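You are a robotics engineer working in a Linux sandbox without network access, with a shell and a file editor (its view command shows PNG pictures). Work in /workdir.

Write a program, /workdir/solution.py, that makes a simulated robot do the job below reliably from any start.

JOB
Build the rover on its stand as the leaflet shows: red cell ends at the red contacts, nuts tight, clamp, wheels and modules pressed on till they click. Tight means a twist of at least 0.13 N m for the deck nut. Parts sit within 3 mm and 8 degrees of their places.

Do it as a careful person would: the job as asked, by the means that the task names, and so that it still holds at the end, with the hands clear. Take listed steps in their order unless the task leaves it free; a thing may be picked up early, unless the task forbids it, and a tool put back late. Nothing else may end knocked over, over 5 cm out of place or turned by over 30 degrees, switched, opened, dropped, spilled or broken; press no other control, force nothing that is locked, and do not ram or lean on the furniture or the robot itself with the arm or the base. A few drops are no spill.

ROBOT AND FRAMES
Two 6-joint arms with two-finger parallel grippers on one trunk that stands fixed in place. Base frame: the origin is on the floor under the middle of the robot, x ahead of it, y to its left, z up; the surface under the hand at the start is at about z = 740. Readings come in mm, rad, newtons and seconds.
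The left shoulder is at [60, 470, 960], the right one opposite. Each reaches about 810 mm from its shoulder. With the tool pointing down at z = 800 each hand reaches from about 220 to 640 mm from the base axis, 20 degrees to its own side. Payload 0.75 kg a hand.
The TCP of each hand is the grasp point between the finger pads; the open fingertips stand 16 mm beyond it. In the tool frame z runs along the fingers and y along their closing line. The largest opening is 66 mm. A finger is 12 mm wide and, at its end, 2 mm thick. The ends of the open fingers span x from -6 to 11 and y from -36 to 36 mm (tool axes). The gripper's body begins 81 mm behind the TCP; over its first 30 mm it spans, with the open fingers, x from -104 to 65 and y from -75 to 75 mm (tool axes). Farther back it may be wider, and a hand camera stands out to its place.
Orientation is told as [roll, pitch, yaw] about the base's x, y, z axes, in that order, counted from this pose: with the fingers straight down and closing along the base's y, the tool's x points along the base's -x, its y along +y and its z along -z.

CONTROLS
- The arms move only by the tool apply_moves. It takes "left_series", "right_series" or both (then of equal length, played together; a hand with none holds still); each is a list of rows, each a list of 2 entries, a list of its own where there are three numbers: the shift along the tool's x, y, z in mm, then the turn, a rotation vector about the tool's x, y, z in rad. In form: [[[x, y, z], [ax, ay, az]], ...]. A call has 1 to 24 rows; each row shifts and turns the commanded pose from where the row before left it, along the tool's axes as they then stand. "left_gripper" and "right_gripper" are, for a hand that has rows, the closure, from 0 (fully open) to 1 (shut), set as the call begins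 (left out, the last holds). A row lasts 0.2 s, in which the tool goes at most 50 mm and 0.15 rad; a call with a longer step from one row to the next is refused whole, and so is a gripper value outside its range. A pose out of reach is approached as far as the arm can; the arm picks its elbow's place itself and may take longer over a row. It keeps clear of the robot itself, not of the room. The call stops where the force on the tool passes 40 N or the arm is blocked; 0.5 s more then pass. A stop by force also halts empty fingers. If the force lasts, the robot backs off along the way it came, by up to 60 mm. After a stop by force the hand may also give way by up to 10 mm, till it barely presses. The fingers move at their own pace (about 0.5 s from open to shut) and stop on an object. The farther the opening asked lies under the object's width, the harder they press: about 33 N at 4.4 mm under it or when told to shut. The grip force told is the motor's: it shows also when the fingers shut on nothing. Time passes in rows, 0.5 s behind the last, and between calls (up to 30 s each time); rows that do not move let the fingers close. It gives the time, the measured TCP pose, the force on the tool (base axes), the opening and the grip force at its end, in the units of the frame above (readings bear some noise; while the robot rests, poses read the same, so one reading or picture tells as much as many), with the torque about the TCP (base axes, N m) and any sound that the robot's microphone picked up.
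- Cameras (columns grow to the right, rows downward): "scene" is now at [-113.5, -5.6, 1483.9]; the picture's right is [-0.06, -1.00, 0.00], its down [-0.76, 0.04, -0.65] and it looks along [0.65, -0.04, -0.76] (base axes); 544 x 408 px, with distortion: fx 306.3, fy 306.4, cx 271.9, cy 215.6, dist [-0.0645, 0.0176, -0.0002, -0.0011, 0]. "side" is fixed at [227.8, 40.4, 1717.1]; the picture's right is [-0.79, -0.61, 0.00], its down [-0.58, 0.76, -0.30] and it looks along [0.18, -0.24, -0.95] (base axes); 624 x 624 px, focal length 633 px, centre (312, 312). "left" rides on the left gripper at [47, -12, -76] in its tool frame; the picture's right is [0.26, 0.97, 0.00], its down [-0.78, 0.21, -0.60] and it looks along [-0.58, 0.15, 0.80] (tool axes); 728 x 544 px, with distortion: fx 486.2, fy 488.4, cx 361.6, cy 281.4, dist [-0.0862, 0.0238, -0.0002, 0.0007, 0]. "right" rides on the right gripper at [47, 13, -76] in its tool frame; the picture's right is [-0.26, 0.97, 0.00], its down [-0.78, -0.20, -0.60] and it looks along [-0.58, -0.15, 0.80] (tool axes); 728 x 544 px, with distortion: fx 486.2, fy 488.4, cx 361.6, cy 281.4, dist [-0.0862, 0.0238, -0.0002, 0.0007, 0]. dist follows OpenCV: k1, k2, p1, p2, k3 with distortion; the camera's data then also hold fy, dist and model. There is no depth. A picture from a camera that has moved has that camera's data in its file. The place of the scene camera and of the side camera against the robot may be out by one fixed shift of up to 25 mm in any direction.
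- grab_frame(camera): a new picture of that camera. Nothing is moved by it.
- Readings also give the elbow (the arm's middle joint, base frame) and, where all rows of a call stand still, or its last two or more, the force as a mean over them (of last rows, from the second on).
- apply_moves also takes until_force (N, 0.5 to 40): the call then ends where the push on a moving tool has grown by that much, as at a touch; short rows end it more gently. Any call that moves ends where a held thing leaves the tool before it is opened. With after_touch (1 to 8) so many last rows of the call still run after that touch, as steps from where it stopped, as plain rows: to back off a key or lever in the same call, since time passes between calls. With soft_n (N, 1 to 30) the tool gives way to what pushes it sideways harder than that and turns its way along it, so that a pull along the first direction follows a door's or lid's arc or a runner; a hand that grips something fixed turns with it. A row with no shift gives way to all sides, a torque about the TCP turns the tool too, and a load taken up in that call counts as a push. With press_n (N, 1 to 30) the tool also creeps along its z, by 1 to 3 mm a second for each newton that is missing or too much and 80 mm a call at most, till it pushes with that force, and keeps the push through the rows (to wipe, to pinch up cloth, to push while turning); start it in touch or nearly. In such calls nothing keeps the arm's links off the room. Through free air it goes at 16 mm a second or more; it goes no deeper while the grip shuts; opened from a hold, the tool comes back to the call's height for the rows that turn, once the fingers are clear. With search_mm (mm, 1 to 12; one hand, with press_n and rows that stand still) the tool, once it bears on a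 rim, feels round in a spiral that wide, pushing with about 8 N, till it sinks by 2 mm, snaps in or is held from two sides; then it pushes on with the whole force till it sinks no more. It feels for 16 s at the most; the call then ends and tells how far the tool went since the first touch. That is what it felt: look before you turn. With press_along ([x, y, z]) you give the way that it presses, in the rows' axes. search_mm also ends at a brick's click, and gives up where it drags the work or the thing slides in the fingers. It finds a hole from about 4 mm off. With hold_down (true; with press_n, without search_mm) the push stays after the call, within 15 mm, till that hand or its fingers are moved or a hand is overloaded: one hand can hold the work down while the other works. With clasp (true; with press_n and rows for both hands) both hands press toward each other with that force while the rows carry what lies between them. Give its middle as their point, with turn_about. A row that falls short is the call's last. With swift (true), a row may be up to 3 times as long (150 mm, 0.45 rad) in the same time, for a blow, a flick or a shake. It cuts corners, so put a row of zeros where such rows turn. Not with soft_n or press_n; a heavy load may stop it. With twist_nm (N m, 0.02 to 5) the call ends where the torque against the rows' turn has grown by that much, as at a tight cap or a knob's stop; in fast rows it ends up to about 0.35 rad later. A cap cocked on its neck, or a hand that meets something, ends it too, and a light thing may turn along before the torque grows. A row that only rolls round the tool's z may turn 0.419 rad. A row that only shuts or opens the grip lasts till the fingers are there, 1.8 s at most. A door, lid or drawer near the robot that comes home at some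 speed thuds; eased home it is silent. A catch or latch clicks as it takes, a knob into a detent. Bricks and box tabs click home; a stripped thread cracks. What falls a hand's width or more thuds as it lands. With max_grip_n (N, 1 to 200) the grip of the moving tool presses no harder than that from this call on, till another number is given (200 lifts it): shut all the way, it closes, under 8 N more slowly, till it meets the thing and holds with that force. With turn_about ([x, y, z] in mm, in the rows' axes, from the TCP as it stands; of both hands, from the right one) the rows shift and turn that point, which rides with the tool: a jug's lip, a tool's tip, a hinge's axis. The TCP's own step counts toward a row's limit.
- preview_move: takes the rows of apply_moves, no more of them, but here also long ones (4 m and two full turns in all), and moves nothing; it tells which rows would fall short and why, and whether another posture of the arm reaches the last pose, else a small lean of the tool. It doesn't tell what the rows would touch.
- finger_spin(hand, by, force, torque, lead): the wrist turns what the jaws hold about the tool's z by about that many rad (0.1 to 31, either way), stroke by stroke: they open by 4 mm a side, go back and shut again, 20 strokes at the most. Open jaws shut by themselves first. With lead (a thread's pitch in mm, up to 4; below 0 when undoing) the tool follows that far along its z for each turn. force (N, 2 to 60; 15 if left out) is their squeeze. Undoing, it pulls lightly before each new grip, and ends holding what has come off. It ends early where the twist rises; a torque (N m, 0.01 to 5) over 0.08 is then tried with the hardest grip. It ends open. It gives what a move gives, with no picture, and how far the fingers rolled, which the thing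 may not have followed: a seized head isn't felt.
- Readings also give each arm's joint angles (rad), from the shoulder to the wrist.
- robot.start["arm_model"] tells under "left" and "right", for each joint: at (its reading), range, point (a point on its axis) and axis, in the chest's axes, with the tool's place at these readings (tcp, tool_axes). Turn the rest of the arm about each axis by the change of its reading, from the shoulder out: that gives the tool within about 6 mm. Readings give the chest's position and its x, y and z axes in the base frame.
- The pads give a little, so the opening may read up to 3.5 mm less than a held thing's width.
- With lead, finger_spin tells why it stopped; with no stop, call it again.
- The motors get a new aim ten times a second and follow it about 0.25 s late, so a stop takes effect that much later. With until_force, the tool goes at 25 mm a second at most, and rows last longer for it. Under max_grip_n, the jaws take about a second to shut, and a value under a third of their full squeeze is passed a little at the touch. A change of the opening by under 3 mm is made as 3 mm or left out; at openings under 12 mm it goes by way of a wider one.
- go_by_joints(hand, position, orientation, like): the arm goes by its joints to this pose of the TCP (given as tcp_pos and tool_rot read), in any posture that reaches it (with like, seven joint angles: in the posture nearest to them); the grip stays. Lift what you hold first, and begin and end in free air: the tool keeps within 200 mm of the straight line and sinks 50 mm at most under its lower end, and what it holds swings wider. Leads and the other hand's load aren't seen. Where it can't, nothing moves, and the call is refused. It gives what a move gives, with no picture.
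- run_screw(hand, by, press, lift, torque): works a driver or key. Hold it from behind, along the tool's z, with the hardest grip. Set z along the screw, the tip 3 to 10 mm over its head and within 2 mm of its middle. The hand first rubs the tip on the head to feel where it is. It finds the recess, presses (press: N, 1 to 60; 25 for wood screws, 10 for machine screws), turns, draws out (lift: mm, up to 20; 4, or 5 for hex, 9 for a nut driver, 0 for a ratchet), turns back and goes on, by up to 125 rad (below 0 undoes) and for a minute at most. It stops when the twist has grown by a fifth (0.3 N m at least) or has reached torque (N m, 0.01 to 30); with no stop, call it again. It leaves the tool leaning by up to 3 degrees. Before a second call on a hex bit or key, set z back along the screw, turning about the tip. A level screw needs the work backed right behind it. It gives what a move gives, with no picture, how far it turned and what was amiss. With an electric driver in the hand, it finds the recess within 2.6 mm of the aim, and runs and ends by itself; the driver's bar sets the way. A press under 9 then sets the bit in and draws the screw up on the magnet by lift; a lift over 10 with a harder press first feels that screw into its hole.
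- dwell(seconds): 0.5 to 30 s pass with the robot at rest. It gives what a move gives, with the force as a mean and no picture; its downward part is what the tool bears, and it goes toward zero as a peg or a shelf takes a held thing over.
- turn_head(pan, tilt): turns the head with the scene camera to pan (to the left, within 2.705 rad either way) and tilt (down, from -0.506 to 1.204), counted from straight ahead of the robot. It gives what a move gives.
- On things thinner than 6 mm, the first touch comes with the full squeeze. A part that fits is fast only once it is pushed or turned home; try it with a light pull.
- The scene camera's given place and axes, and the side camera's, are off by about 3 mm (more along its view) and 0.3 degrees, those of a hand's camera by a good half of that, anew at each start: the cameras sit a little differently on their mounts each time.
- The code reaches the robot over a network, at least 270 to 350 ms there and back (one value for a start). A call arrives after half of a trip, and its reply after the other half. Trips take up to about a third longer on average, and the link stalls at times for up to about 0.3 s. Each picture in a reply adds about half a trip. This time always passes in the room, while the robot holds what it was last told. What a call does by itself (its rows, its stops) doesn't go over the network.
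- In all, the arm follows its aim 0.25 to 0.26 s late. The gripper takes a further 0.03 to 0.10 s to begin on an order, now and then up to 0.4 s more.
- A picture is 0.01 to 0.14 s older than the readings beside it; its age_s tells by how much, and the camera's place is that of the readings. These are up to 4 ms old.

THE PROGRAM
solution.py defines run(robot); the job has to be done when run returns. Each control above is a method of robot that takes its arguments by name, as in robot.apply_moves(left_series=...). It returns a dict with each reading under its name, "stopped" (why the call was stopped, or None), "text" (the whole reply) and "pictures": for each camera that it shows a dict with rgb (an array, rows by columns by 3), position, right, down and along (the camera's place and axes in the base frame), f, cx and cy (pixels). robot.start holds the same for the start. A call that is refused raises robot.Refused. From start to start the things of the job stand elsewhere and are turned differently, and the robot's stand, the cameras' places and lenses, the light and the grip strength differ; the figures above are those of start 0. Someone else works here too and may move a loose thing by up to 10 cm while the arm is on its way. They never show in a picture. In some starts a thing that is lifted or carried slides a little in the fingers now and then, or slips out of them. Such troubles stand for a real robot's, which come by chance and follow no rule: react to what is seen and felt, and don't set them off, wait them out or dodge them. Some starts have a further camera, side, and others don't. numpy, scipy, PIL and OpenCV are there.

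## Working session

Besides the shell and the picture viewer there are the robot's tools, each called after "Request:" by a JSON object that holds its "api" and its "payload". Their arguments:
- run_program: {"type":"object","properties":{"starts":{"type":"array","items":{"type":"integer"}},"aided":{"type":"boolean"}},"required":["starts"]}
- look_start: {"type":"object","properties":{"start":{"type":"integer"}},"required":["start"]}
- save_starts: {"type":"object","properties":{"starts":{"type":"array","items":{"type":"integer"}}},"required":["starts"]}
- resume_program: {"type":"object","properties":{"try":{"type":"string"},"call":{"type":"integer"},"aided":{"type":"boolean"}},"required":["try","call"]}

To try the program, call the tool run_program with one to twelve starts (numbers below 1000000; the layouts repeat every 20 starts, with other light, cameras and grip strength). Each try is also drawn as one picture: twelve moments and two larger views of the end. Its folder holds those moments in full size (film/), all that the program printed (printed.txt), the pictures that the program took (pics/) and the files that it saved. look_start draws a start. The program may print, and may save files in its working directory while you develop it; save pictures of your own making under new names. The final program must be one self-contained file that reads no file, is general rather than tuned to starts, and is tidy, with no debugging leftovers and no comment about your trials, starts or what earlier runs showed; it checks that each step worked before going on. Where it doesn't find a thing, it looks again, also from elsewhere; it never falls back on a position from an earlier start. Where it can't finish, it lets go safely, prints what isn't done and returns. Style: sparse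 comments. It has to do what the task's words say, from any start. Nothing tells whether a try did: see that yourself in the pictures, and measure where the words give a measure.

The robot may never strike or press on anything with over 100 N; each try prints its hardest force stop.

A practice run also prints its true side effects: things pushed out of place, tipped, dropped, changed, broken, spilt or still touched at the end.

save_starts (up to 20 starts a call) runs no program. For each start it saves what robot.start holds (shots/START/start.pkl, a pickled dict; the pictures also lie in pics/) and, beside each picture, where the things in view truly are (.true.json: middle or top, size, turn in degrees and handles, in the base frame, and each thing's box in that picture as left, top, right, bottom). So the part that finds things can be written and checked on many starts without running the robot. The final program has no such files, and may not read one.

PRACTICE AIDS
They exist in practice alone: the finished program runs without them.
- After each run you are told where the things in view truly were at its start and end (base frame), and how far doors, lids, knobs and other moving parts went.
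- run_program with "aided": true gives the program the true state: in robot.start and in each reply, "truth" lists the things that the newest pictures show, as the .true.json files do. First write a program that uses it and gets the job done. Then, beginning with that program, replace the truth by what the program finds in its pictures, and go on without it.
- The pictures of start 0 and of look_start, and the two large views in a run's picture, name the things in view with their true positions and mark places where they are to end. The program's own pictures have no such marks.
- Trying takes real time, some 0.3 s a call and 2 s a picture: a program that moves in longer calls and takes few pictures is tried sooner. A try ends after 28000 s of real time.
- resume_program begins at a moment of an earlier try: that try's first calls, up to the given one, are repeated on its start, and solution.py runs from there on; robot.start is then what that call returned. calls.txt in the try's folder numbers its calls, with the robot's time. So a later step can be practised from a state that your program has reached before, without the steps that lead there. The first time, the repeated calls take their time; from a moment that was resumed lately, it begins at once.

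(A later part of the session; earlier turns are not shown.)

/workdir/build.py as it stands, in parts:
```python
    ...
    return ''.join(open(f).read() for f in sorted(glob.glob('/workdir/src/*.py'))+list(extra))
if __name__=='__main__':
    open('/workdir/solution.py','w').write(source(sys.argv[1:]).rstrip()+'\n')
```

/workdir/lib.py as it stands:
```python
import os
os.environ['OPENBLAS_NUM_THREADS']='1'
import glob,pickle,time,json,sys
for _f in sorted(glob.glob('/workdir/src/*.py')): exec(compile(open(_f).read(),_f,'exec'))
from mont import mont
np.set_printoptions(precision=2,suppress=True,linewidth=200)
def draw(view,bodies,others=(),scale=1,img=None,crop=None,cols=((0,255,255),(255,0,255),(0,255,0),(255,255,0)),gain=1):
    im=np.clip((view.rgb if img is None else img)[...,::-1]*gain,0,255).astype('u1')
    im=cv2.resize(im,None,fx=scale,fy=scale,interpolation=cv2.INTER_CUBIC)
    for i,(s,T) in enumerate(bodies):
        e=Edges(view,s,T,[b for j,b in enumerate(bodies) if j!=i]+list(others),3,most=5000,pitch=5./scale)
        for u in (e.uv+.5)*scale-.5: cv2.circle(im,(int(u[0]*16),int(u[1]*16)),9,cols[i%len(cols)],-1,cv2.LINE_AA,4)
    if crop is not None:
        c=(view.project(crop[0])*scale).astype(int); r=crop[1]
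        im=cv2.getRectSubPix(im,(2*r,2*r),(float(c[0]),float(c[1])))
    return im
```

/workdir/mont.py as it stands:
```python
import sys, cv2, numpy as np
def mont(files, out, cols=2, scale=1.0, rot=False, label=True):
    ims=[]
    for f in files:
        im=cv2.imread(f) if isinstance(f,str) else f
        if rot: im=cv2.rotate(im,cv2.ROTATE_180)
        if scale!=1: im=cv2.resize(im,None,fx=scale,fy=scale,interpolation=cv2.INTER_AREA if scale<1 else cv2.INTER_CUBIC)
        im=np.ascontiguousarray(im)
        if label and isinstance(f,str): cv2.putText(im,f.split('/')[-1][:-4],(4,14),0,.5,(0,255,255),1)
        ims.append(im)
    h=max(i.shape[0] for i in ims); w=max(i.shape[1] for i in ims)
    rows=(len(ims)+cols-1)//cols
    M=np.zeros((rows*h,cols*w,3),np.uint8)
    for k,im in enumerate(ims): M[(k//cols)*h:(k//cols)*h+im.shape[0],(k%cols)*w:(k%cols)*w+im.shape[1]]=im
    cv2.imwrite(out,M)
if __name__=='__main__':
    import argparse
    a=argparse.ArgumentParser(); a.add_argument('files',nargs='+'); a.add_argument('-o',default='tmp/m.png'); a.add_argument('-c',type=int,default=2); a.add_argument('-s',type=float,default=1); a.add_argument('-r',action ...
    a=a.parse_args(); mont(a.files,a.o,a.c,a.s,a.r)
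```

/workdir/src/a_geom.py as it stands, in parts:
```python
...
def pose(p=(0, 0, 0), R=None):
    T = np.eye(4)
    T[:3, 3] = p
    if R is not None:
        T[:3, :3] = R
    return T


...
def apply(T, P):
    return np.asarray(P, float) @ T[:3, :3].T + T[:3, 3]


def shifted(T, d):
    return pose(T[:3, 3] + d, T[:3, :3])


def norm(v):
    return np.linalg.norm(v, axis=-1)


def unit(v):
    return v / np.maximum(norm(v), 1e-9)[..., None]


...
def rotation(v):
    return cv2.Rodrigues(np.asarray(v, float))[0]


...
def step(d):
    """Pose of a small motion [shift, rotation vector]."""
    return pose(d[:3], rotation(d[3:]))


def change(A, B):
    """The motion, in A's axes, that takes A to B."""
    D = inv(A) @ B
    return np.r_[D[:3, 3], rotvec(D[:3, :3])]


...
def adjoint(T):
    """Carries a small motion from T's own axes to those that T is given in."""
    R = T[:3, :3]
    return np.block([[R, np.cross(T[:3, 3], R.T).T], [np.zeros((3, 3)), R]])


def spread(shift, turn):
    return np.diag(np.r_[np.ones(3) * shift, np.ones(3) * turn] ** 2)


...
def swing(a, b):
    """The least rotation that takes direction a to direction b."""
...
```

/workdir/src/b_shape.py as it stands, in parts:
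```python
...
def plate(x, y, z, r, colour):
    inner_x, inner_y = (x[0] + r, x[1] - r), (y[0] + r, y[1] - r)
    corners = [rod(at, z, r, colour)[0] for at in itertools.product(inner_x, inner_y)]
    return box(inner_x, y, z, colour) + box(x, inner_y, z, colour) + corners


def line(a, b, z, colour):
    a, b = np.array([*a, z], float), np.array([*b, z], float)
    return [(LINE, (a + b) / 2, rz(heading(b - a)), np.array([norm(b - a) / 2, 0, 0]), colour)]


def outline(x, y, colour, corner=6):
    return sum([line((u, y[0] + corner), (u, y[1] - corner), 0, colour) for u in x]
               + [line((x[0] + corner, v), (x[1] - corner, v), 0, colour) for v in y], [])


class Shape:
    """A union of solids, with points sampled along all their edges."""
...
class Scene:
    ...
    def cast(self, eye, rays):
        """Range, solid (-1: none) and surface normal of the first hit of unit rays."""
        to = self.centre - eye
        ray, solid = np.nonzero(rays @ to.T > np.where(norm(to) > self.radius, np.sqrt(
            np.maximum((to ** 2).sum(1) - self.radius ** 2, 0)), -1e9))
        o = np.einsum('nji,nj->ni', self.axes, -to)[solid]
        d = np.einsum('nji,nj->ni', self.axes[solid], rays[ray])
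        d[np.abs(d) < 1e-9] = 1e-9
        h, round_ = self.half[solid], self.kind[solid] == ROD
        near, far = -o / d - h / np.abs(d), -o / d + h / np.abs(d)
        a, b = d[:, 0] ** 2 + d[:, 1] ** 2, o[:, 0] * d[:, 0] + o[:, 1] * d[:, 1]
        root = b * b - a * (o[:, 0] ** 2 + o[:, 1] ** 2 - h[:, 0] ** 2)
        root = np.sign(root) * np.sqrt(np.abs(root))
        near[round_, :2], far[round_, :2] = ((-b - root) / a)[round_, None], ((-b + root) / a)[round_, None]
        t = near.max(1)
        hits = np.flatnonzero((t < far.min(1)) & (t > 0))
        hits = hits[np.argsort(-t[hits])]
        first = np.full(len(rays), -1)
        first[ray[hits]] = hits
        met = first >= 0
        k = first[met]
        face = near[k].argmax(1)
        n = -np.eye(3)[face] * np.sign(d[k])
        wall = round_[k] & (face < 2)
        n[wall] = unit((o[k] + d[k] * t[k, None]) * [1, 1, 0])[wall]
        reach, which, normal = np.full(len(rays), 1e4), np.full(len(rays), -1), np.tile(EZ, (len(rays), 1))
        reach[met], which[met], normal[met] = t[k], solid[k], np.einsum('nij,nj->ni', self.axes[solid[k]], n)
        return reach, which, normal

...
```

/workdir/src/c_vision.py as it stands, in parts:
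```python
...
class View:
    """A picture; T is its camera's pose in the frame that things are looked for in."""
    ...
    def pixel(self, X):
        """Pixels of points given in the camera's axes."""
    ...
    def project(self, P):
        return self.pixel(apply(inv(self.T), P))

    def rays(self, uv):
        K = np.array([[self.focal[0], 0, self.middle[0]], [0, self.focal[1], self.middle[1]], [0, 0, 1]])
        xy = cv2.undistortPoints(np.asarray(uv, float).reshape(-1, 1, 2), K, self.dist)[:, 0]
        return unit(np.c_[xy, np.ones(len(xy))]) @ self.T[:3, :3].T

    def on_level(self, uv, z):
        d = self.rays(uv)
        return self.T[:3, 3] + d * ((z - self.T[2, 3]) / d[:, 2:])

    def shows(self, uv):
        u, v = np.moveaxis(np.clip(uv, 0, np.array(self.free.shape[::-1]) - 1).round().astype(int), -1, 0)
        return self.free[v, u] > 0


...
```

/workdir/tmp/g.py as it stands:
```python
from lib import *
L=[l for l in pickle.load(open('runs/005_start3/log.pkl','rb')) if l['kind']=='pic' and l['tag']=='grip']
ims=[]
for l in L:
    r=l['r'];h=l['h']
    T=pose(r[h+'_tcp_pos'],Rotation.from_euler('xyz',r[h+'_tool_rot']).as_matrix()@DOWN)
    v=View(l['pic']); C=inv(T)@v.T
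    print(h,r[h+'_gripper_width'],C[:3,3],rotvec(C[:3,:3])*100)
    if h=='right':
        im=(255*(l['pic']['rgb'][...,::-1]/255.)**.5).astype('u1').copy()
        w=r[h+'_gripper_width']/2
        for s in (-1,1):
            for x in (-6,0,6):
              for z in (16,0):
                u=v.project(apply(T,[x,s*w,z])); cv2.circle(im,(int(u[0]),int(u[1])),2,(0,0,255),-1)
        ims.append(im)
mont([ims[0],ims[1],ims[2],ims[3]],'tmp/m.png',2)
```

View /workdir/tmp/m.png

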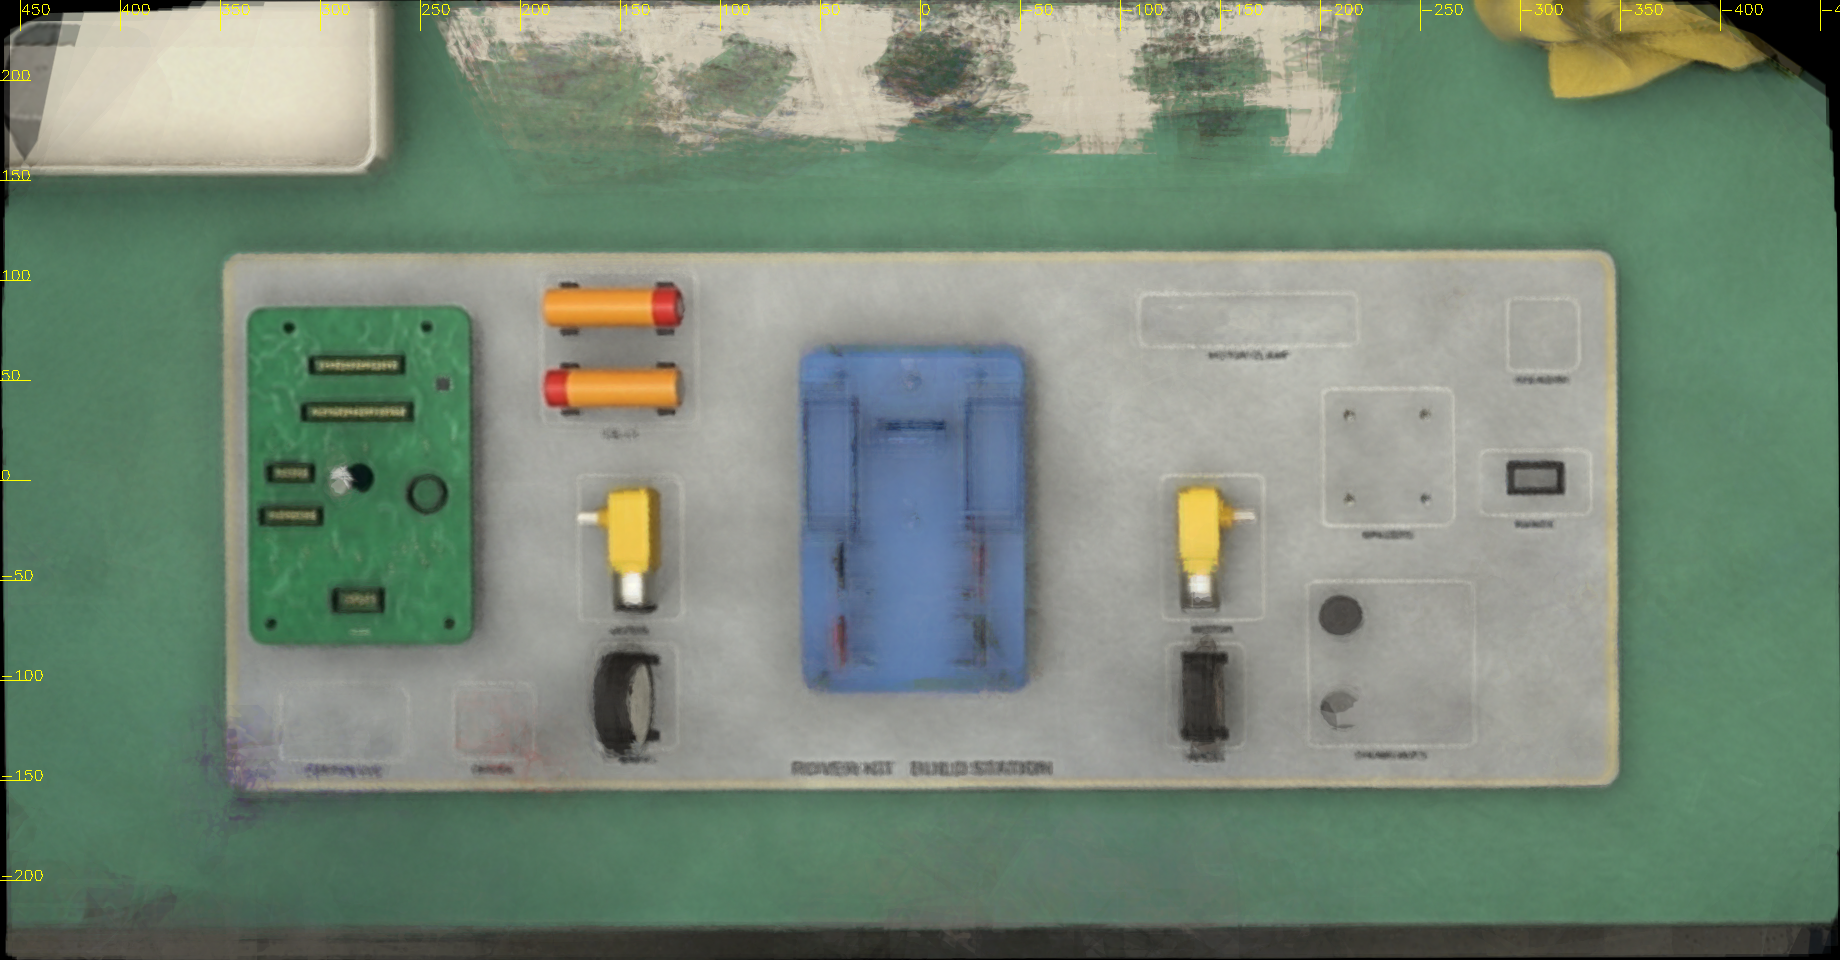

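```bash
cd /workdir; cat > py <<'EOF'
#!/bin/sh
rm -f /workdir/tmp/m.png
cd /workdir; PYTHONPATH=$PYTHONPATH:/workdir exec python3 "$@"
EOF
chmod +x py; ./py tmp/g.py
```

```text
left 66.0 [ 46.49 -12.42 -75.02] [-54.44 -41.95 126.4 ]
left 49.9 [ 46.57 -12.31 -75.33] [-54.25 -41.94 126.31]
left 33.0 [ 46.52 -12.36 -75.01] [-54.32 -42.01 126.34]
left 16.9 [ 46.25 -12.69 -75.29] [-54.39 -41.88 126.37]
left 0.0 [ 46.29 -12.61 -75.28] [-54.3  -41.97 126.43]
right 66.0 [ 47.72  12.66 -75.38] [-44.75 -58.37 175.82]
right 49.9 [ 47.67  12.96 -75.28] [-44.76 -58.47 175.75]
right 33.0 [ 47.78  13.01 -75.41] [-44.72 -58.27 175.75]
right 16.9 [ 47.9   13.1  -75.21] [-44.81 -58.46 175.84]
right 0.0 [ 47.75  12.86 -75.33] [-44.9  -58.39 175.87]
```

View /workdir/tmp/m.png

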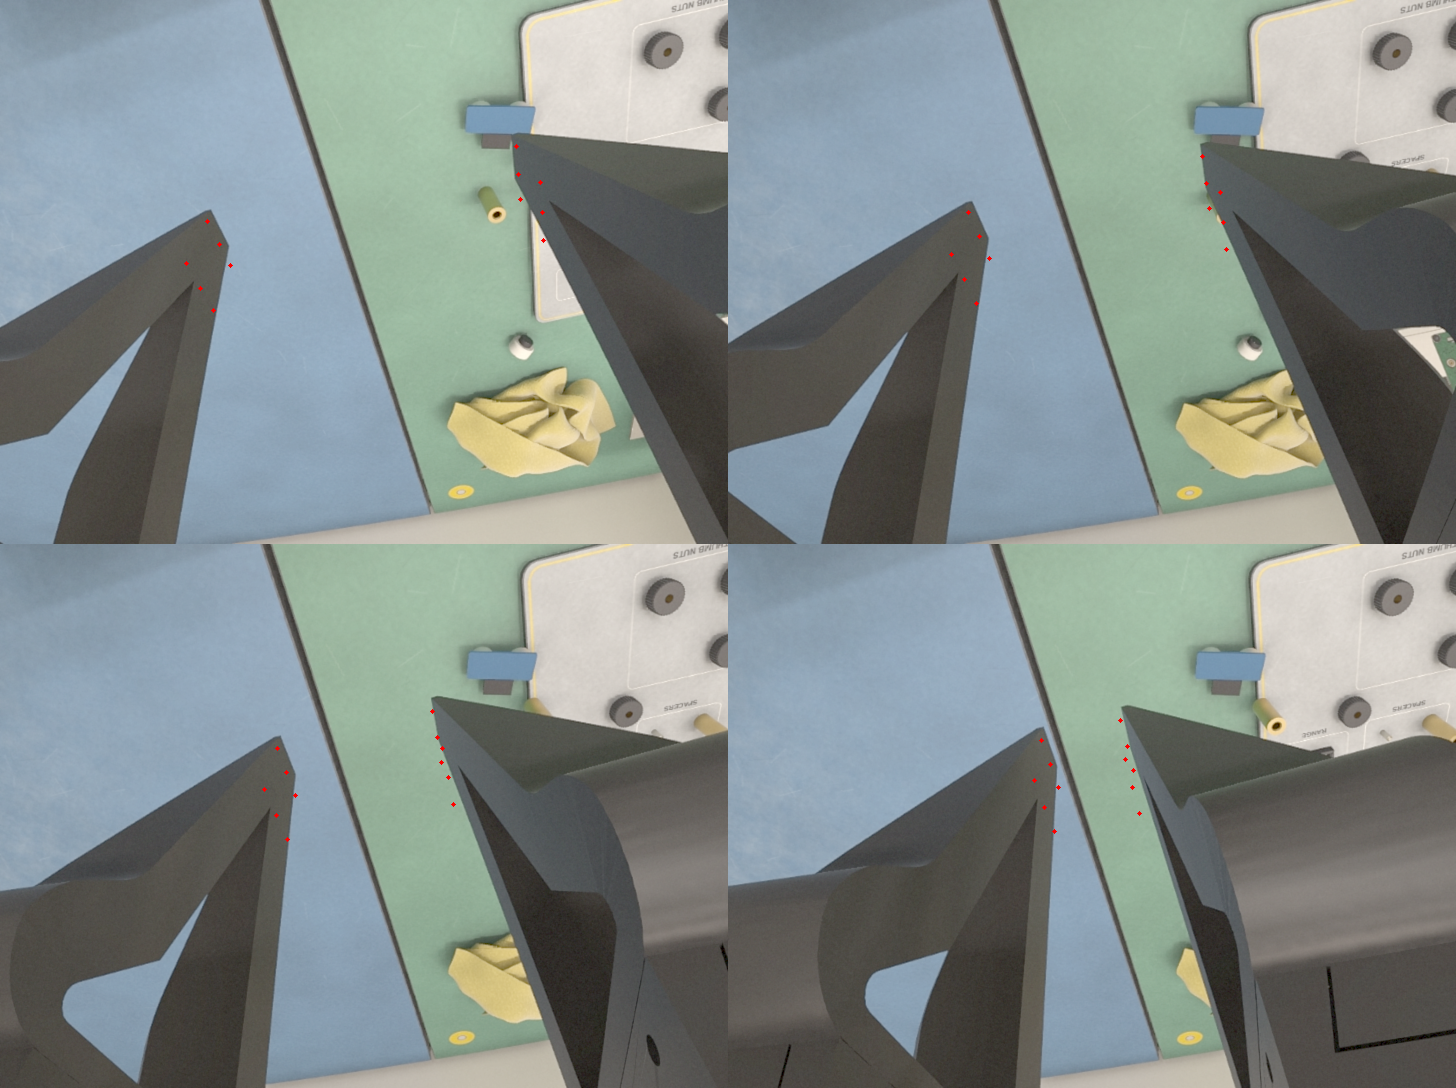

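```bash
cd /workdir; cat > tmp/g2.py <<'EOF'
from lib import *
from scipy.optimize import least_squares
L=[l for l in pickle.load(open('runs/005_start3/log.pkl','rb')) if l['kind']=='pic' and l['tag']=='grip' and l['h']=='right']
v=View(L[0]['pic']); v.T=pose([47.75,12.9,-75.3],rotation(np.array([-44.8,-58.4,175.8])/100))
W=[66,49.9,33,16.9]
def tri(obs):
    f=lambda p:np.concatenate([v.project(np.array([p[0],s*(w/2+p[1])+p[3],p[2]]))-u for s,w,u in obs]+[[p[3]*.01]])
    r=least_squares(f,[0,0,0,0]); return r.x,np.abs(r.fun).max()
def o(s,pts): return [(s,w,np.array(u)) for w,u in zip(W,pts)]
print('A',tri(o(-1,[(211,210),(243,201),(279,192),(315,183)])+o(1,[(513,133),(473,143),(431,153),(394,163)])))
print('B',tri(o(-1,[(229,246),(260,238),(295,229),(329,221)])+o(1,[(516,180),(479,188),(439,199)])))
print('C',tri(o(-1,[(48,433),(99,425),(160,416),(219,407)])+[(1,49.9,np.array([637,331])),(1,33,np.array([552,346])),(1,16.9,np.array([474,361]))]))
print('D',tri(o(-1,[(193,282),(228,273),(269,264),(307,256)])+o(1,[(549,200),(505,210),(460,221),(415,231)])))
print('E',tri(o(-1,[(3,357),(57,343),(115,335),(167,323)])+o(1,[(692,213),(615,230),(525,247),(458,262)])))
def onplane(u,n,d):
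    r=v.rays([u])[0]; e=v.T[:3,3]; return e+r*(d-n@e)/(n@r)
print('lower inner edge',onplane((177,543),EY,-33),onplane((727,535),EY,33), onplane((284,543),EY,-16.5),onplane((553,543),EY,16.5))
print('cyl inner',[onplane(u,EY,16.5) for u in [(566,230),(600,250),(630,305),(644,400)]])
A=tri(o(-1,[(211,210),(243,201),(279,192),(315,183)])+o(1,[(513,133),(473,143),(431,153),(394,163)]))[0]
E=tri(o(-1,[(3,357),(57,343),(115,335),(167,323)])+o(1,[(692,213),(615,230),(525,247),(458,262)]))[0]
n=unit(np.cross(EY,E[:3]-A[:3])); d=n@A[:3]
print('outer',onplane((677,198),n,d)-[0,16.5,0],onplane((601,207),n,d)-[0,8.45,0],onplane((727,153),n,d)-[0,33,0],onplane((35,341),n,d)+[0,16.5,0],onplane((520,133),n,d)-[0,33,0])
EOF
./py tmp/g2.py
```

```text
A (array([ 7.13,  0.13, 19.69,  0.36]), np.float64(1.4284900833629024))
B (array([-2.75, -0.1 , 19.35,  0.36]), np.float64(2.2620379677281335))
C (array([  8.83,   6.18, -39.46,   0.33]), np.float64(1.7953221836141893))
D (array([0.44, 2.16, 2.52, 0.11]), np.float64(1.124337065896924))
E (array([ 16.99,   8.45, -32.69,  -1.91]), np.float64(5.858015508773178))
lower inner edge [-16.55 -33.   -42.05] [ -0.35  33.   -56.49] [-18.88 -16.5  -42.56] [ 16.28  16.5  -61.99]
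cyl inner [array([ 40.01,  16.5 , -64.19]), array([ 40.89,  16.5 , -66.47]), array([ 40.61,  16.5 , -68.04]), array([ 38.86,  16.5 , -69.03])]
outer [ 16.19  23.84 -28.46] [ 15.81  24.33 -26.44] [ 14.19  19.39 -17.83] [ 16.41 -24.48 -29.63] [ 7.18  1.92 19.43]
```

```bash
cd /workdir; cat > ba.py <<'EOF'
from lib import *
GREY,GREEN,BLUE,RED,BLACK=(150,152,156),(70,115,90),(55,95,165),(190,45,45),(28,28,30)
WHITE,GOLD,STEEL=(205,205,200),(200,165,70),(160,160,155)
def finger_mask(view,C,w):
    for s in (-1,1):
        for pts in ([(x,y,19.5) for x in (-3,7.5) for y in (0,2)]+[(x,y,-45) for x in (-17,19.5) for y in (3,32)],
                    [(x,y,z) for x,z in ((18,-31),(41.5,-64),(-20,-62),(-15,-31)) for y in (3,40)]):
            P=np.array(pts,float); P[:,1]=s*(P[:,1]+w/2)
            P=(P[:,None,None]+(P[None,:,None]-P[:,None,None])*np.linspace(0,1,12)[:,None]).reshape(-1,3)
            uv=view.pixel(apply(inv(C),P))
            hull=cv2.convexHull(np.clip(uv,-9000,9000).astype(np.int32))
            cv2.fillConvexPoly(view.free,hull,0); cv2.polylines(view.free,[hull],True,0,26)
def load(run,o,tags=('',)):
    V=[]
    for l in pickle.load(open(f'runs/{run}/log.pkl','rb')):
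        if l['kind']!='pic' or l['tag'] not in tags: continue
        r,h=l['r'],l['h']; v=View(l['pic']); v.rgb=None; v.raw=l['pic']['rgb']
        v.tool=pose(r[h+'_tcp_pos'],Rotation.from_euler('xyz',r[h+'_tool_rot']).as_matrix()@DOWN)
        v.read=v.T.copy(); v.h=h; v.r=r; v.run=run; v.o=np.array(o,float)
        finger_mask(v,inv(v.tool)@v.T,r[h+'_gripper_width'])
        v.T=shifted(v.T,-v.o); V.append(v)
    return V
class lit:
    def __init__(s,*v): s.v=v
    def __enter__(s):
        for v in s.v: v.rgb=cv2.GaussianBlur(v.raw.astype(np.float32),(0,0),.7)
    def __exit__(s,*a):
        for v in s.v: v.rgb=None
TABLE=Shape(box((-203,500),(-600,600),(-30,-8),GREEN)); TABLE=(TABLE,np.eye(4))
def locate(v,shape,shift,turn,others=(),**kw):
    A=adjoint(v.T@pose([0,0,130]))
    f=Fit(shape,np.eye(4),A@spread(shift,turn)@A.T,[v],[TABLE]+list(others),**kw)
    return inv(f.T)@v.T,f
OUT=dict(clamp=(87,114,-218.5,-109),snd=(75,111,-329.5,-293.5),spc=(-2.5,66,-267,-201),rng=(2.5,35,-335.5,-280),nut=(-112.5,-30.5,-277.5,-194.5),
 mr=(-50,22.5,-172,-121),wr=(-114,-62,-162,-122.5),ml=(-50,22.5,121,172),wl=(-114,-62,122.5,162),cell=(48.5,122.5,111,188.5),ctl=(-119,-82.5,256,320),drv=(-118.5,-81.5,192.5,231.5))
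def mat0():
    s=plate((-134,134),(-348,348),(-8,0),8,GREY)+outline((-130,130),(-344,344),GOLD)
    for a in OUT.values(): s+=outline(a[:2],a[2:],WHITE)
    return s
EOF
cat > tmp/l1.py <<'EOF'
from ba import *
V=load('005_start3',(410,60,748))+load('005_start9',(410,-140,748))
S=Shape(mat0()+plate((-85,85),(-55,55),(12,15),8,BLUE))
ims=[]
for i,v in enumerate(V):
    t=time.time()
    with lit(v):
        T0=v.T; best=None
        for k in range(9):
            v.T=T0@step([0,0,0,(k%3-1)*.05,(k//3-1)*.05,0])
            T,f=locate(v,S,4,.03,tries=2000,most=400)
            if best is None or f.score>best[1].score: best=(T,f)
        v.T=best[0]; v.T,f=locate(v,S,3,.02); v.share=f.share
        d=change(v.tool,shifted(v.T,v.o)@inv(inv(v.tool)@v.read))
        print(i,v.h,f.count,round(f.share,2),v.tool[:3,:3]@d[:3],v.tool[:3,:3]@d[3:]*57.3,round(time.time()-t,1))
        if i%12==3: ims.append(draw(v,[(S,np.eye(4))],[TABLE]))
pickle.dump([(v.T,v.share) for v in V],open('tmp/poses.pkl','wb'))
mont(ims,'tmp/m.png',4,.66)
EOF
./py tmp/l1.py | awk 'NR%3==1'
```

```text
0 left 530 0.44 [-2.14 -1.33  0.3 ] [ 0.64 -1.37 -1.65] 0.4
3 left 633 0.44 [ -1.2   -0.16 -11.27] [-1.02 -1.35 -1.3 ] 0.4
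6 left 698 0.44 [-8.96  4.59 -6.4 ] [-1.12 -4.24 -0.94] 0.3
9 left 900 0.33 [ 0.73  0.62 -4.44] [ 0.17 -1.65 -1.72] 0.4
12 left 774 0.38 [ 0.79 -3.3  -8.84] [ 1.69 -0.23 -1.23] 0.4
15 left 520 0.43 [ 1.24 -0.7  -8.02] [-0.1   0.26 -1.  ] 0.4
18 left 641 0.4 [ -5.77   2.77 -11.5 ] [-1.34 -2.3  -0.69] 0.4
21 left 697 0.38 [-2.43 -0.14 -4.7 ] [ 0.64 -0.41 -0.54] 0.4
24 left 704 0.36 [-7.52  1.49 -6.8 ] [-0.06 -4.07 -0.21] 0.4
27 left 354 0.52 [ -1.42  -0.58 -13.46] [ 0.76  1.2  -1.49] 0.4
30 left 457 0.47 [ 4.37 -0.41 -9.33] [-0.62  1.31  0.45] 0.4
33 right 648 0.44 [-1.57  5.93  4.58] [ 0.63 -0.37  0.87] 0.4
36 right 900 0.47 [0.15 1.16 2.35] [ 2.04 -0.7   0.54] 0.4
39 right 654 0.56 [2.4  3.08 2.09] [ 0.06 -0.92 -0.  ] 0.4
42 right 824 0.42 [-2.96  4.05  4.22] [ 1.39 -0.62  0.82] 0.4
45 right 725 0.38 [-5.74  3.61  0.63] [-0.49 -2.73  0.49] 0.4
48 right 679 0.39 [-5.78 -4.89  0.77] [ 3.38 -2.78 -1.3 ] 0.4
51 right 445 0.53 [-3.15  0.12 -3.65] [ 1.47 -0.29 -0.55] 0.4
54 right 486 0.6 [-1.46  0.32 -3.83] [ 1.46 -0.23 -0.57] 0.4
57 right 647 0.37 [0.87 0.53 2.84] [0.27 0.65 0.2 ] 0.4
60 right 853 0.29 [ 4.18 -4.3   1.06] [ 1.51  0.07 -0.25] 0.4
63 left 659 0.49 [-0.67 -4.01 -4.87] [ 1.3   0.53 -0.69] 0.4
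66 left 755 0.41 [-3.66 -4.5  -6.25] [ 2.63 -1.2  -0.65] 0.4
69 left 709 0.38 [-0.4   4.07 -6.27] [-1.25 -0.67 -0.68] 0.4
72 left 826 0.42 [-2.54 -4.31 -8.92] [ 2.22 -0.18 -1.  ] 0.4
75 left 897 0.36 [-6.38 -1.78 -8.55] [ 1.49 -2.27 -1.12] 0.4
78 left 614 0.43 [ -3.02  -2.15 -10.15] [ 0.05 -0.96 -0.38] 0.4
81 left 635 0.46 [-3.2  -4.3  -8.24] [ 0.55 -0.91 -0.4 ] 0.4
84 left 721 0.37 [  0.52   5.34 -11.4 ] [-3.08 -0.15 -0.53] 0.4
87 left 642 0.33 [ 3.19 -8.33 -3.86] [3.16 0.82 0.13] 0.4
90 left 645 0.36 [ 1.13 -6.72  0.86] [ 1.55 -0.95 -0.37] 0.4
93 right 615 0.44 [ 1.47 -4.83 -4.65] [-0.24 -1.5   2.02] 0.4
96 right 778 0.47 [-4.16 -4.91 -4.91] [-0.96 -1.5   1.97] 0.4
99 right 900 0.4 [-3.11 -0.29 -5.69] [-2.69 -3.12  1.62] 0.4
102 right 793 0.4 [-1.97 -0.7   0.55] [-0.88 -0.19  1.91] 0.4
105 right 583 0.41 [ 6.6  -0.8   2.76] [1.54 0.99 0.82] 0.4
108 right 666 0.47 [-6.25  0.27 -9.81] [-1.1  -3.91  0.23] 0.4
111 right 608 0.38 [ 8.05  1.67 -2.04] [-2.34  0.69  1.31] 0.4
114 right 726 0.46 [-6.97  2.36 -6.94] [-2.11 -3.37  0.87] 0.4
117 right 900 0.4 [ 3.97  4.42 -4.31] [-2.43 -1.33  0.5 ] 0.4
120 right 618 0.51 [-10.7    0.77  -7.65] [-2.14 -5.24  0.74] 0.4
123 right 833 0.41 [ -5.6    7.13 -12.92] [-2.89 -2.77  0.82] 0.4
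```

View /workdir/tmp/m.png

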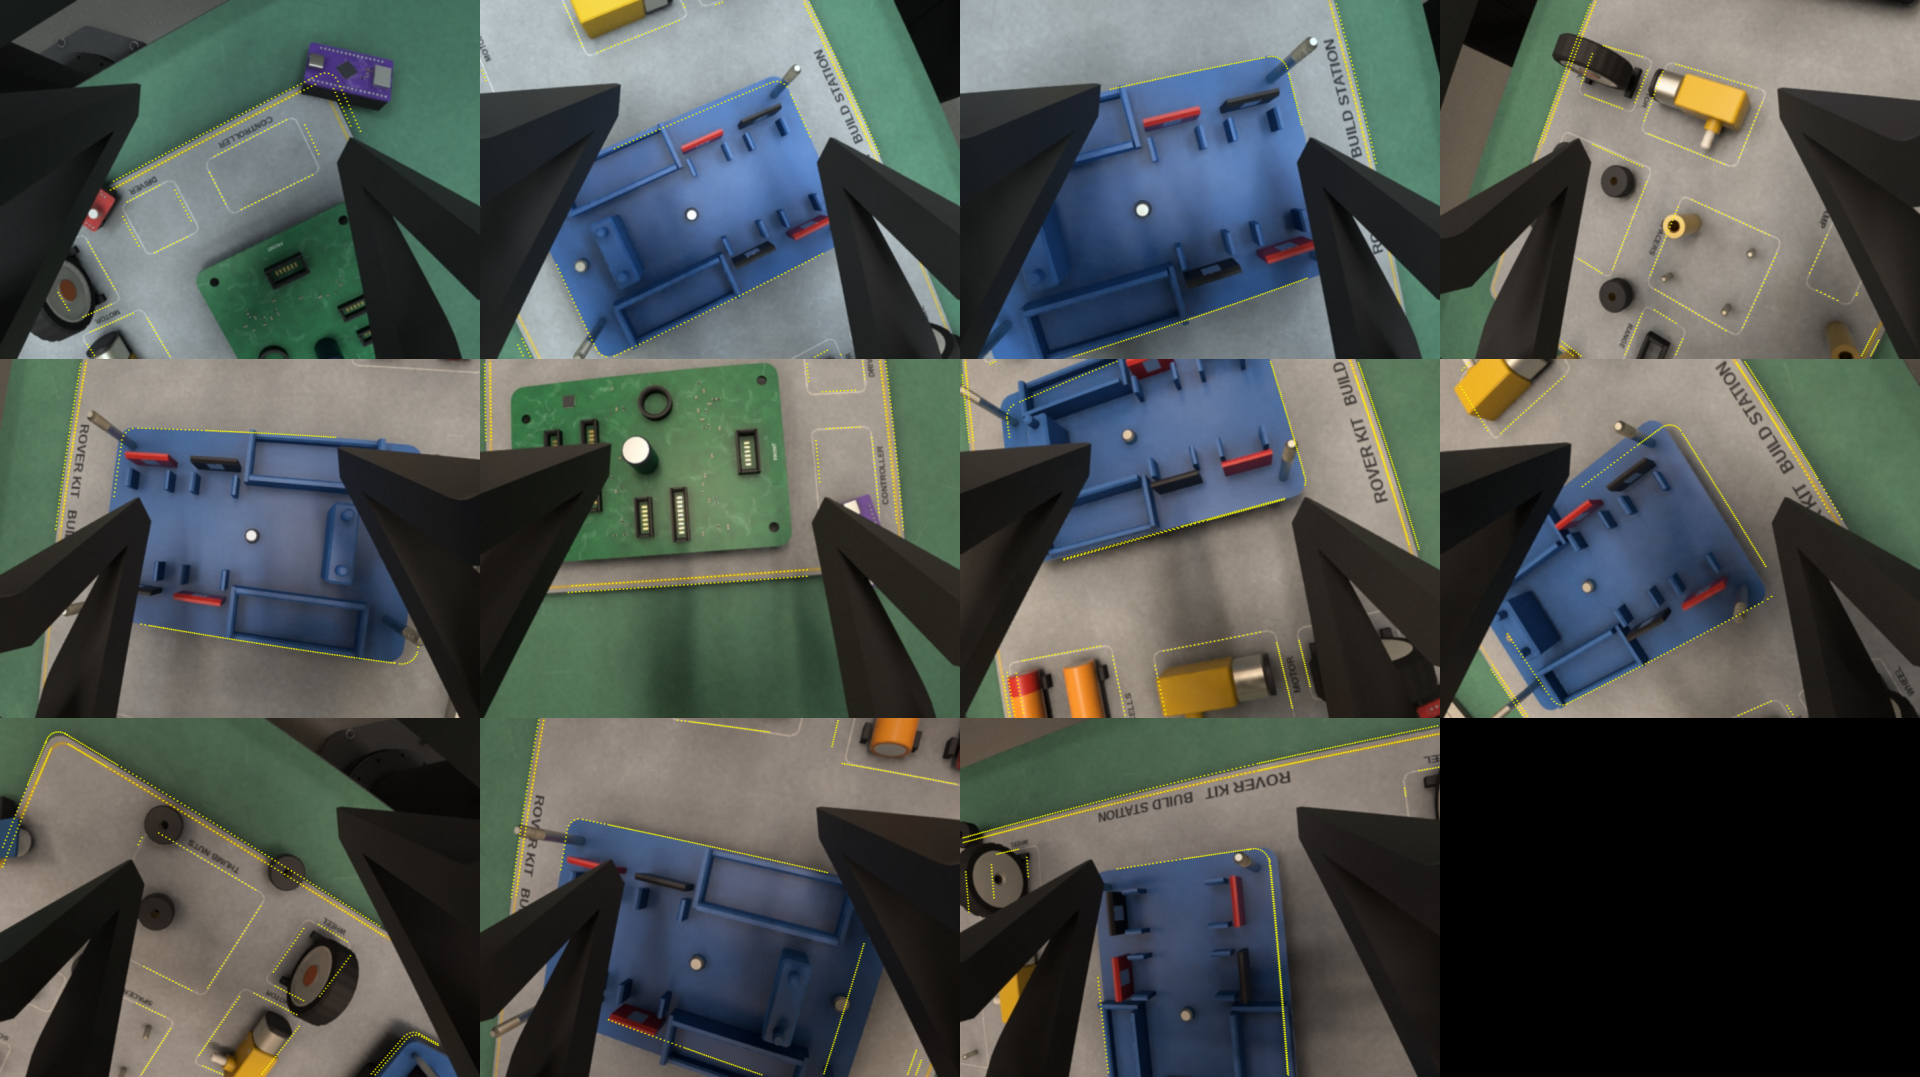

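```bash
cd /workdir; cat > tmp/sfm.py <<'EOF'
from ba import *
import scipy.sparse as sp, scipy.sparse.linalg as spl
run=sys.argv[1]; o={'005_start3':(410,60,748),'005_start9':(410,-140,748),'005_start11':(410,10,748)}[run]
V=load(run,o)
S=2.6
sift=cv2.SIFT_create(2500,contrastThreshold=.012)
F=[]
for v in V:
    g=np.log(v.raw.astype('f').mean(2)+20); g=cv2.GaussianBlur(g,(0,0),.8); g=g-cv2.GaussianBlur(g,(0,0),12)
    g=np.clip(128+100*np.tanh(g*8),0,255).astype('u1')
    c=v.on_level([[364,200]],0)[0]
    X,Y=np.meshgrid(np.arange(-170,170,1/S)+c[0],np.arange(-170,170,1/S)+c[1])
    uv=v.project(np.stack([X,Y,0*X],-1)).astype('f')
    im=cv2.remap(g,uv,None,cv2.INTER_LINEAR,borderValue=128); m=cv2.erode(v.shows(uv).astype('u1'),np.ones((9,9)))
    k,d=sift.detectAndCompute(im,m)
    P=np.array([[p.pt[0]/S-170+c[0],p.pt[1]/S-170+c[1],0] for p in k])
    F.append((P,v.project(P),d))
par={}
def find(a):
    while par.setdefault(a,a)!=a: par[a]=par[par[a]]; a=par[a]
    return a
bf=cv2.BFMatcher(); npair=0
for i in range(len(V)):
    for j in range(i):
        if norm(np.median(F[i][0],0)-np.median(F[j][0],0))>170: continue
        D=2*512**2-2*F[i][2]@F[j][2].T
        D[((F[i][0][:,None,:2]-F[j][0][None,:,:2]).astype('f')**2).sum(2)>45**2]=1e9
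        b=np.argpartition(D,1,axis=1)[:,:2]; d=np.take_along_axis(D,b,1)
        a=np.flatnonzero(d[:,0]<.55*d[:,1]); b=b[a,0]
        if len(a)<12: continue
        ok=np.zeros(len(a),bool)
        for k in range(2):
            r=np.flatnonzero(~ok)
            if len(r)<10: break
            H,m=cv2.findHomography(F[i][0][a[r],:2],F[j][0][b[r],:2],cv2.RANSAC,.6)
            if m is None or m.sum()<10: break
            ok[r[m[:,0]>0]]=True
        npair+=ok.any()
        for x,y in zip(a[ok],b[ok]): par[find((i,x))]=find((j,y))
tr={}
for a in list(par): tr.setdefault(find(a),[]).append(a)
tr=[t for t in tr.values() if len(set(i for i,_ in t))>=3]
ci=np.array([i for t in tr for i,_ in t]); pi=np.array([n for n,t in enumerate(tr) for _ in t]); uv=np.array([F[i][1][k] for t in tr for i,k in t])
P=np.array([np.mean([F[i][0][k] for i,k in t],0) for t in tr])
print(npair,len(tr),len(ci),np.bincount(ci,minlength=len(V)))
T0=[v.T.copy() for v in V]; T=np.array(T0); n=len(V)
for it in range(40):
    R=T[ci,:3,:3]; X=np.einsum('nji,nj->ni',R,P[pi]-T[ci,:3,3]); u=V[0].pixel(X); r=uv-u
    G=np.stack([(V[0].pixel(X+.01*a)-u)/.01 for a in np.eye(3)],-1)
    Jc=np.concatenate([-G,-np.cross(X[:,None],G)],2); Jp=np.einsum('nik,njk->nij',G,R)
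    s=max(1,30*.8**it); w=1/(1+(norm(r)/s)**2)
    rows=np.arange(2*len(ci)).reshape(-1,2,1)
    J=sp.coo_matrix((np.concatenate([Jc,Jp],2).ravel(),(np.broadcast_to(rows,(len(ci),2,9)).ravel(),np.broadcast_to(np.c_[ci[:,None]*6+np.arange(6),6*n+pi[:,None]*3+np.arange(3)][:,None],(len(ci),2,9)).ravel())),shape=(2*len(ci),6*n+3*len(P))).tocsr()
    W=np.repeat(w,2); pw=np.r_[np.tile([1/15**2]*3+[1/.08**2]*3,n),np.tile([1e-5,1e-5,1e-2 if it<10 else 1e-5],len(P))]
    pr=np.r_[np.concatenate([change(T[i],T0[i]) for i in range(n)]),(P*[0,0,-1]).ravel()]
    A=(J.T@sp.diags(W)@J+sp.diags(pw)).tocsc(); g=J.T@(W*r.ravel())+pw*pr
    Cc=A[6*n:,6*n:]; blk=np.zeros((len(P),3,3)); co=Cc.tocoo(); blk[co.row//3,co.row%3,co.col%3]=co.data
    Ci=sp.bsr_matrix((np.linalg.inv(blk),np.arange(len(P)),np.arange(len(P)+1))); B=A[:6*n,6*n:]
    dc=np.linalg.solve(A[:6*n,:6*n].toarray()-(B@Ci@B.T).toarray(),g[:6*n]-B@(Ci@g[6*n:])); dp=Ci@(g[6*n:]-B.T@dc)
    T=np.array([T[i]@step(dc[6*i:6*i+6]) for i in range(n)]); P=P+dp.reshape(-1,3)
print('res',np.percentile(norm(r),[50,80,95]))
m=(np.abs(P[:,0])<130)&(np.abs(P[:,1])<340)&(np.abs(P[:,1])>65)&(P[:,1]<200)|(np.abs(P[:,0]+112)<18)&(np.abs(P[:,1])<340); w=m*1.
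for s in (10,5,3,2,1,.5,.5):
    A=np.c_[P[:,:2],np.ones(len(P))]; c=np.linalg.lstsq(A*w[:,None],P[:,2]*w,rcond=None)[0]; e=P[:,2]-A@c; w=m/(1+(e/s)**2)
print('plane',c,np.percentile(np.abs(e[m]),[50,80]))
G=pose([0,0,0],swing(unit(np.array([-c[0],-c[1],1])),EZ))@pose([0,0,-c[2]])
T=[G@t for t in T]; P=apply(G,P)
k=(np.abs(P[:,0]-23)<80)&(np.abs(P[:,1]-275)<50); print('deck z',np.percentile(P[k,2],[10,30,50,70]) if k.any() else 0)
k=(np.abs(P[:,0])<80)&(np.abs(P[:,1])<50); print('chassis z',np.percentile(P[k,2],[10,30,50,70,90]) if k.any() else 0)
pickle.dump((T,np.bincount(ci[norm(r)<2],minlength=n)),open(f'tmp/sfm_{run}.pkl','wb'))
EOF
(./py tmp/sfm.py 005_start3 > tmp/o1.txt 2>&1 & ./py tmp/sfm.py 005_start9 > tmp/o2.txt 2>&1; wait); cat tmp/o1.txt tmp/o2.txt
```

```text
827 3006 22175 [220 178 111 291 317 195 314 438 257 225 469 209 335 466 239 454 414 149 387 306 366 499 366 366 358 436 357 444 479 488 415 345  89 162 145 152 258 281 187 300 234 167 315 345 360 453 398 509 505
 515 395 522 392 532 477 475 652 464 578 495 432 493]
res [  0.48  36.57 174.15]
plane [-0.02 -0.01 -1.94] [0.16 0.39]
deck z [13.7  13.99 14.15 14.3 ]
chassis z [18.23 26.59 29.91 33.36 38.46]
918 2752 22138 [131 264 214 240 311 157 149 289 162 200 311 154 329 319 153 270 336 422 302 392 308 501 363 351 352 366 439 427 420 388 355 124 249 208 175 373 263 202 376 313 397 420 300 561 504 439 469 413 382
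 406 573 519 532 308 506 249 353 453 348 615 480 438 400 415]
res [  0.51  32.61 107.64]
plane [-0.01  0.01  1.23] [0.19 0.47]
deck z [14.01 14.21 14.36 14.53]
chassis z [19.12 27.09 30.42 33.99 38.03]
```

```bash
cd /workdir; cat > tmp/o2.py <<'EOF'
from ba import *
V=load('005_start3',(410,60,748)); T,n=pickle.load(open('tmp/sfm_005_start3.pkl','rb'))
for v,t in zip(V,T): v.T=t
def ortho(V,xr,yr,z,S):
    X,Y=np.meshgrid(np.arange(xr[1],xr[0],-1/S),np.arange(yr[1],yr[0],-1/S),indexing='ij')
    A=[]
    for v in V:
        Xc=apply(inv(v.T),np.stack([X,Y,0*X+z],-1)); uv=v.pixel(Xc).astype('f')
        im=cv2.remap(v.raw,uv,None,cv2.INTER_LINEAR).astype(np.float16); im[~v.shows(uv)|(Xc[...,2]<20)]=np.nan; A.append(im)
    A=np.sort(np.array(A),0); c=np.isfinite(A).sum(0); im=np.nan_to_num(np.take_along_axis(A,(c//2)[None],0)[0]).astype('u1')[...,::-1].copy()
    return im
def grid(im,xr,yr,S,st):
    for x in range(-400,400,st):
        p=int(round((xr[1]-x)*S)); cv2.putText(im,str(x),(0,p-2),0,.4,(0,255,255)); cv2.line(im,(0,p),(25,p),(0,255,255))
    for y in range(-400,400,st):
        p=int(round((yr[1]-y)*S)); cv2.putText(im,str(y),(p+2,12),0,.4,(0,255,255)); cv2.line(im,(p,0),(p,25),(0,255,255))
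    return im
if __name__=='__main__':
    im=grid(ortho(V[:15]+V[15:32:3]+V[32:48],(-145,145),(-360,360),0,2.5),(-145,145),(-360,360),2.5,50)
    W=V[14:32]+V[44:]
    b=np.hstack([grid(ortho(W,(-95,95),(-75,75),z,4),(-95,95),(-75,75),4,20) for z in (18,26,38)])
    cv2.imwrite('tmp/m.png',np.vstack([im,b]))
EOF
./py tmp/o2.py
```

```text
(no output)
```

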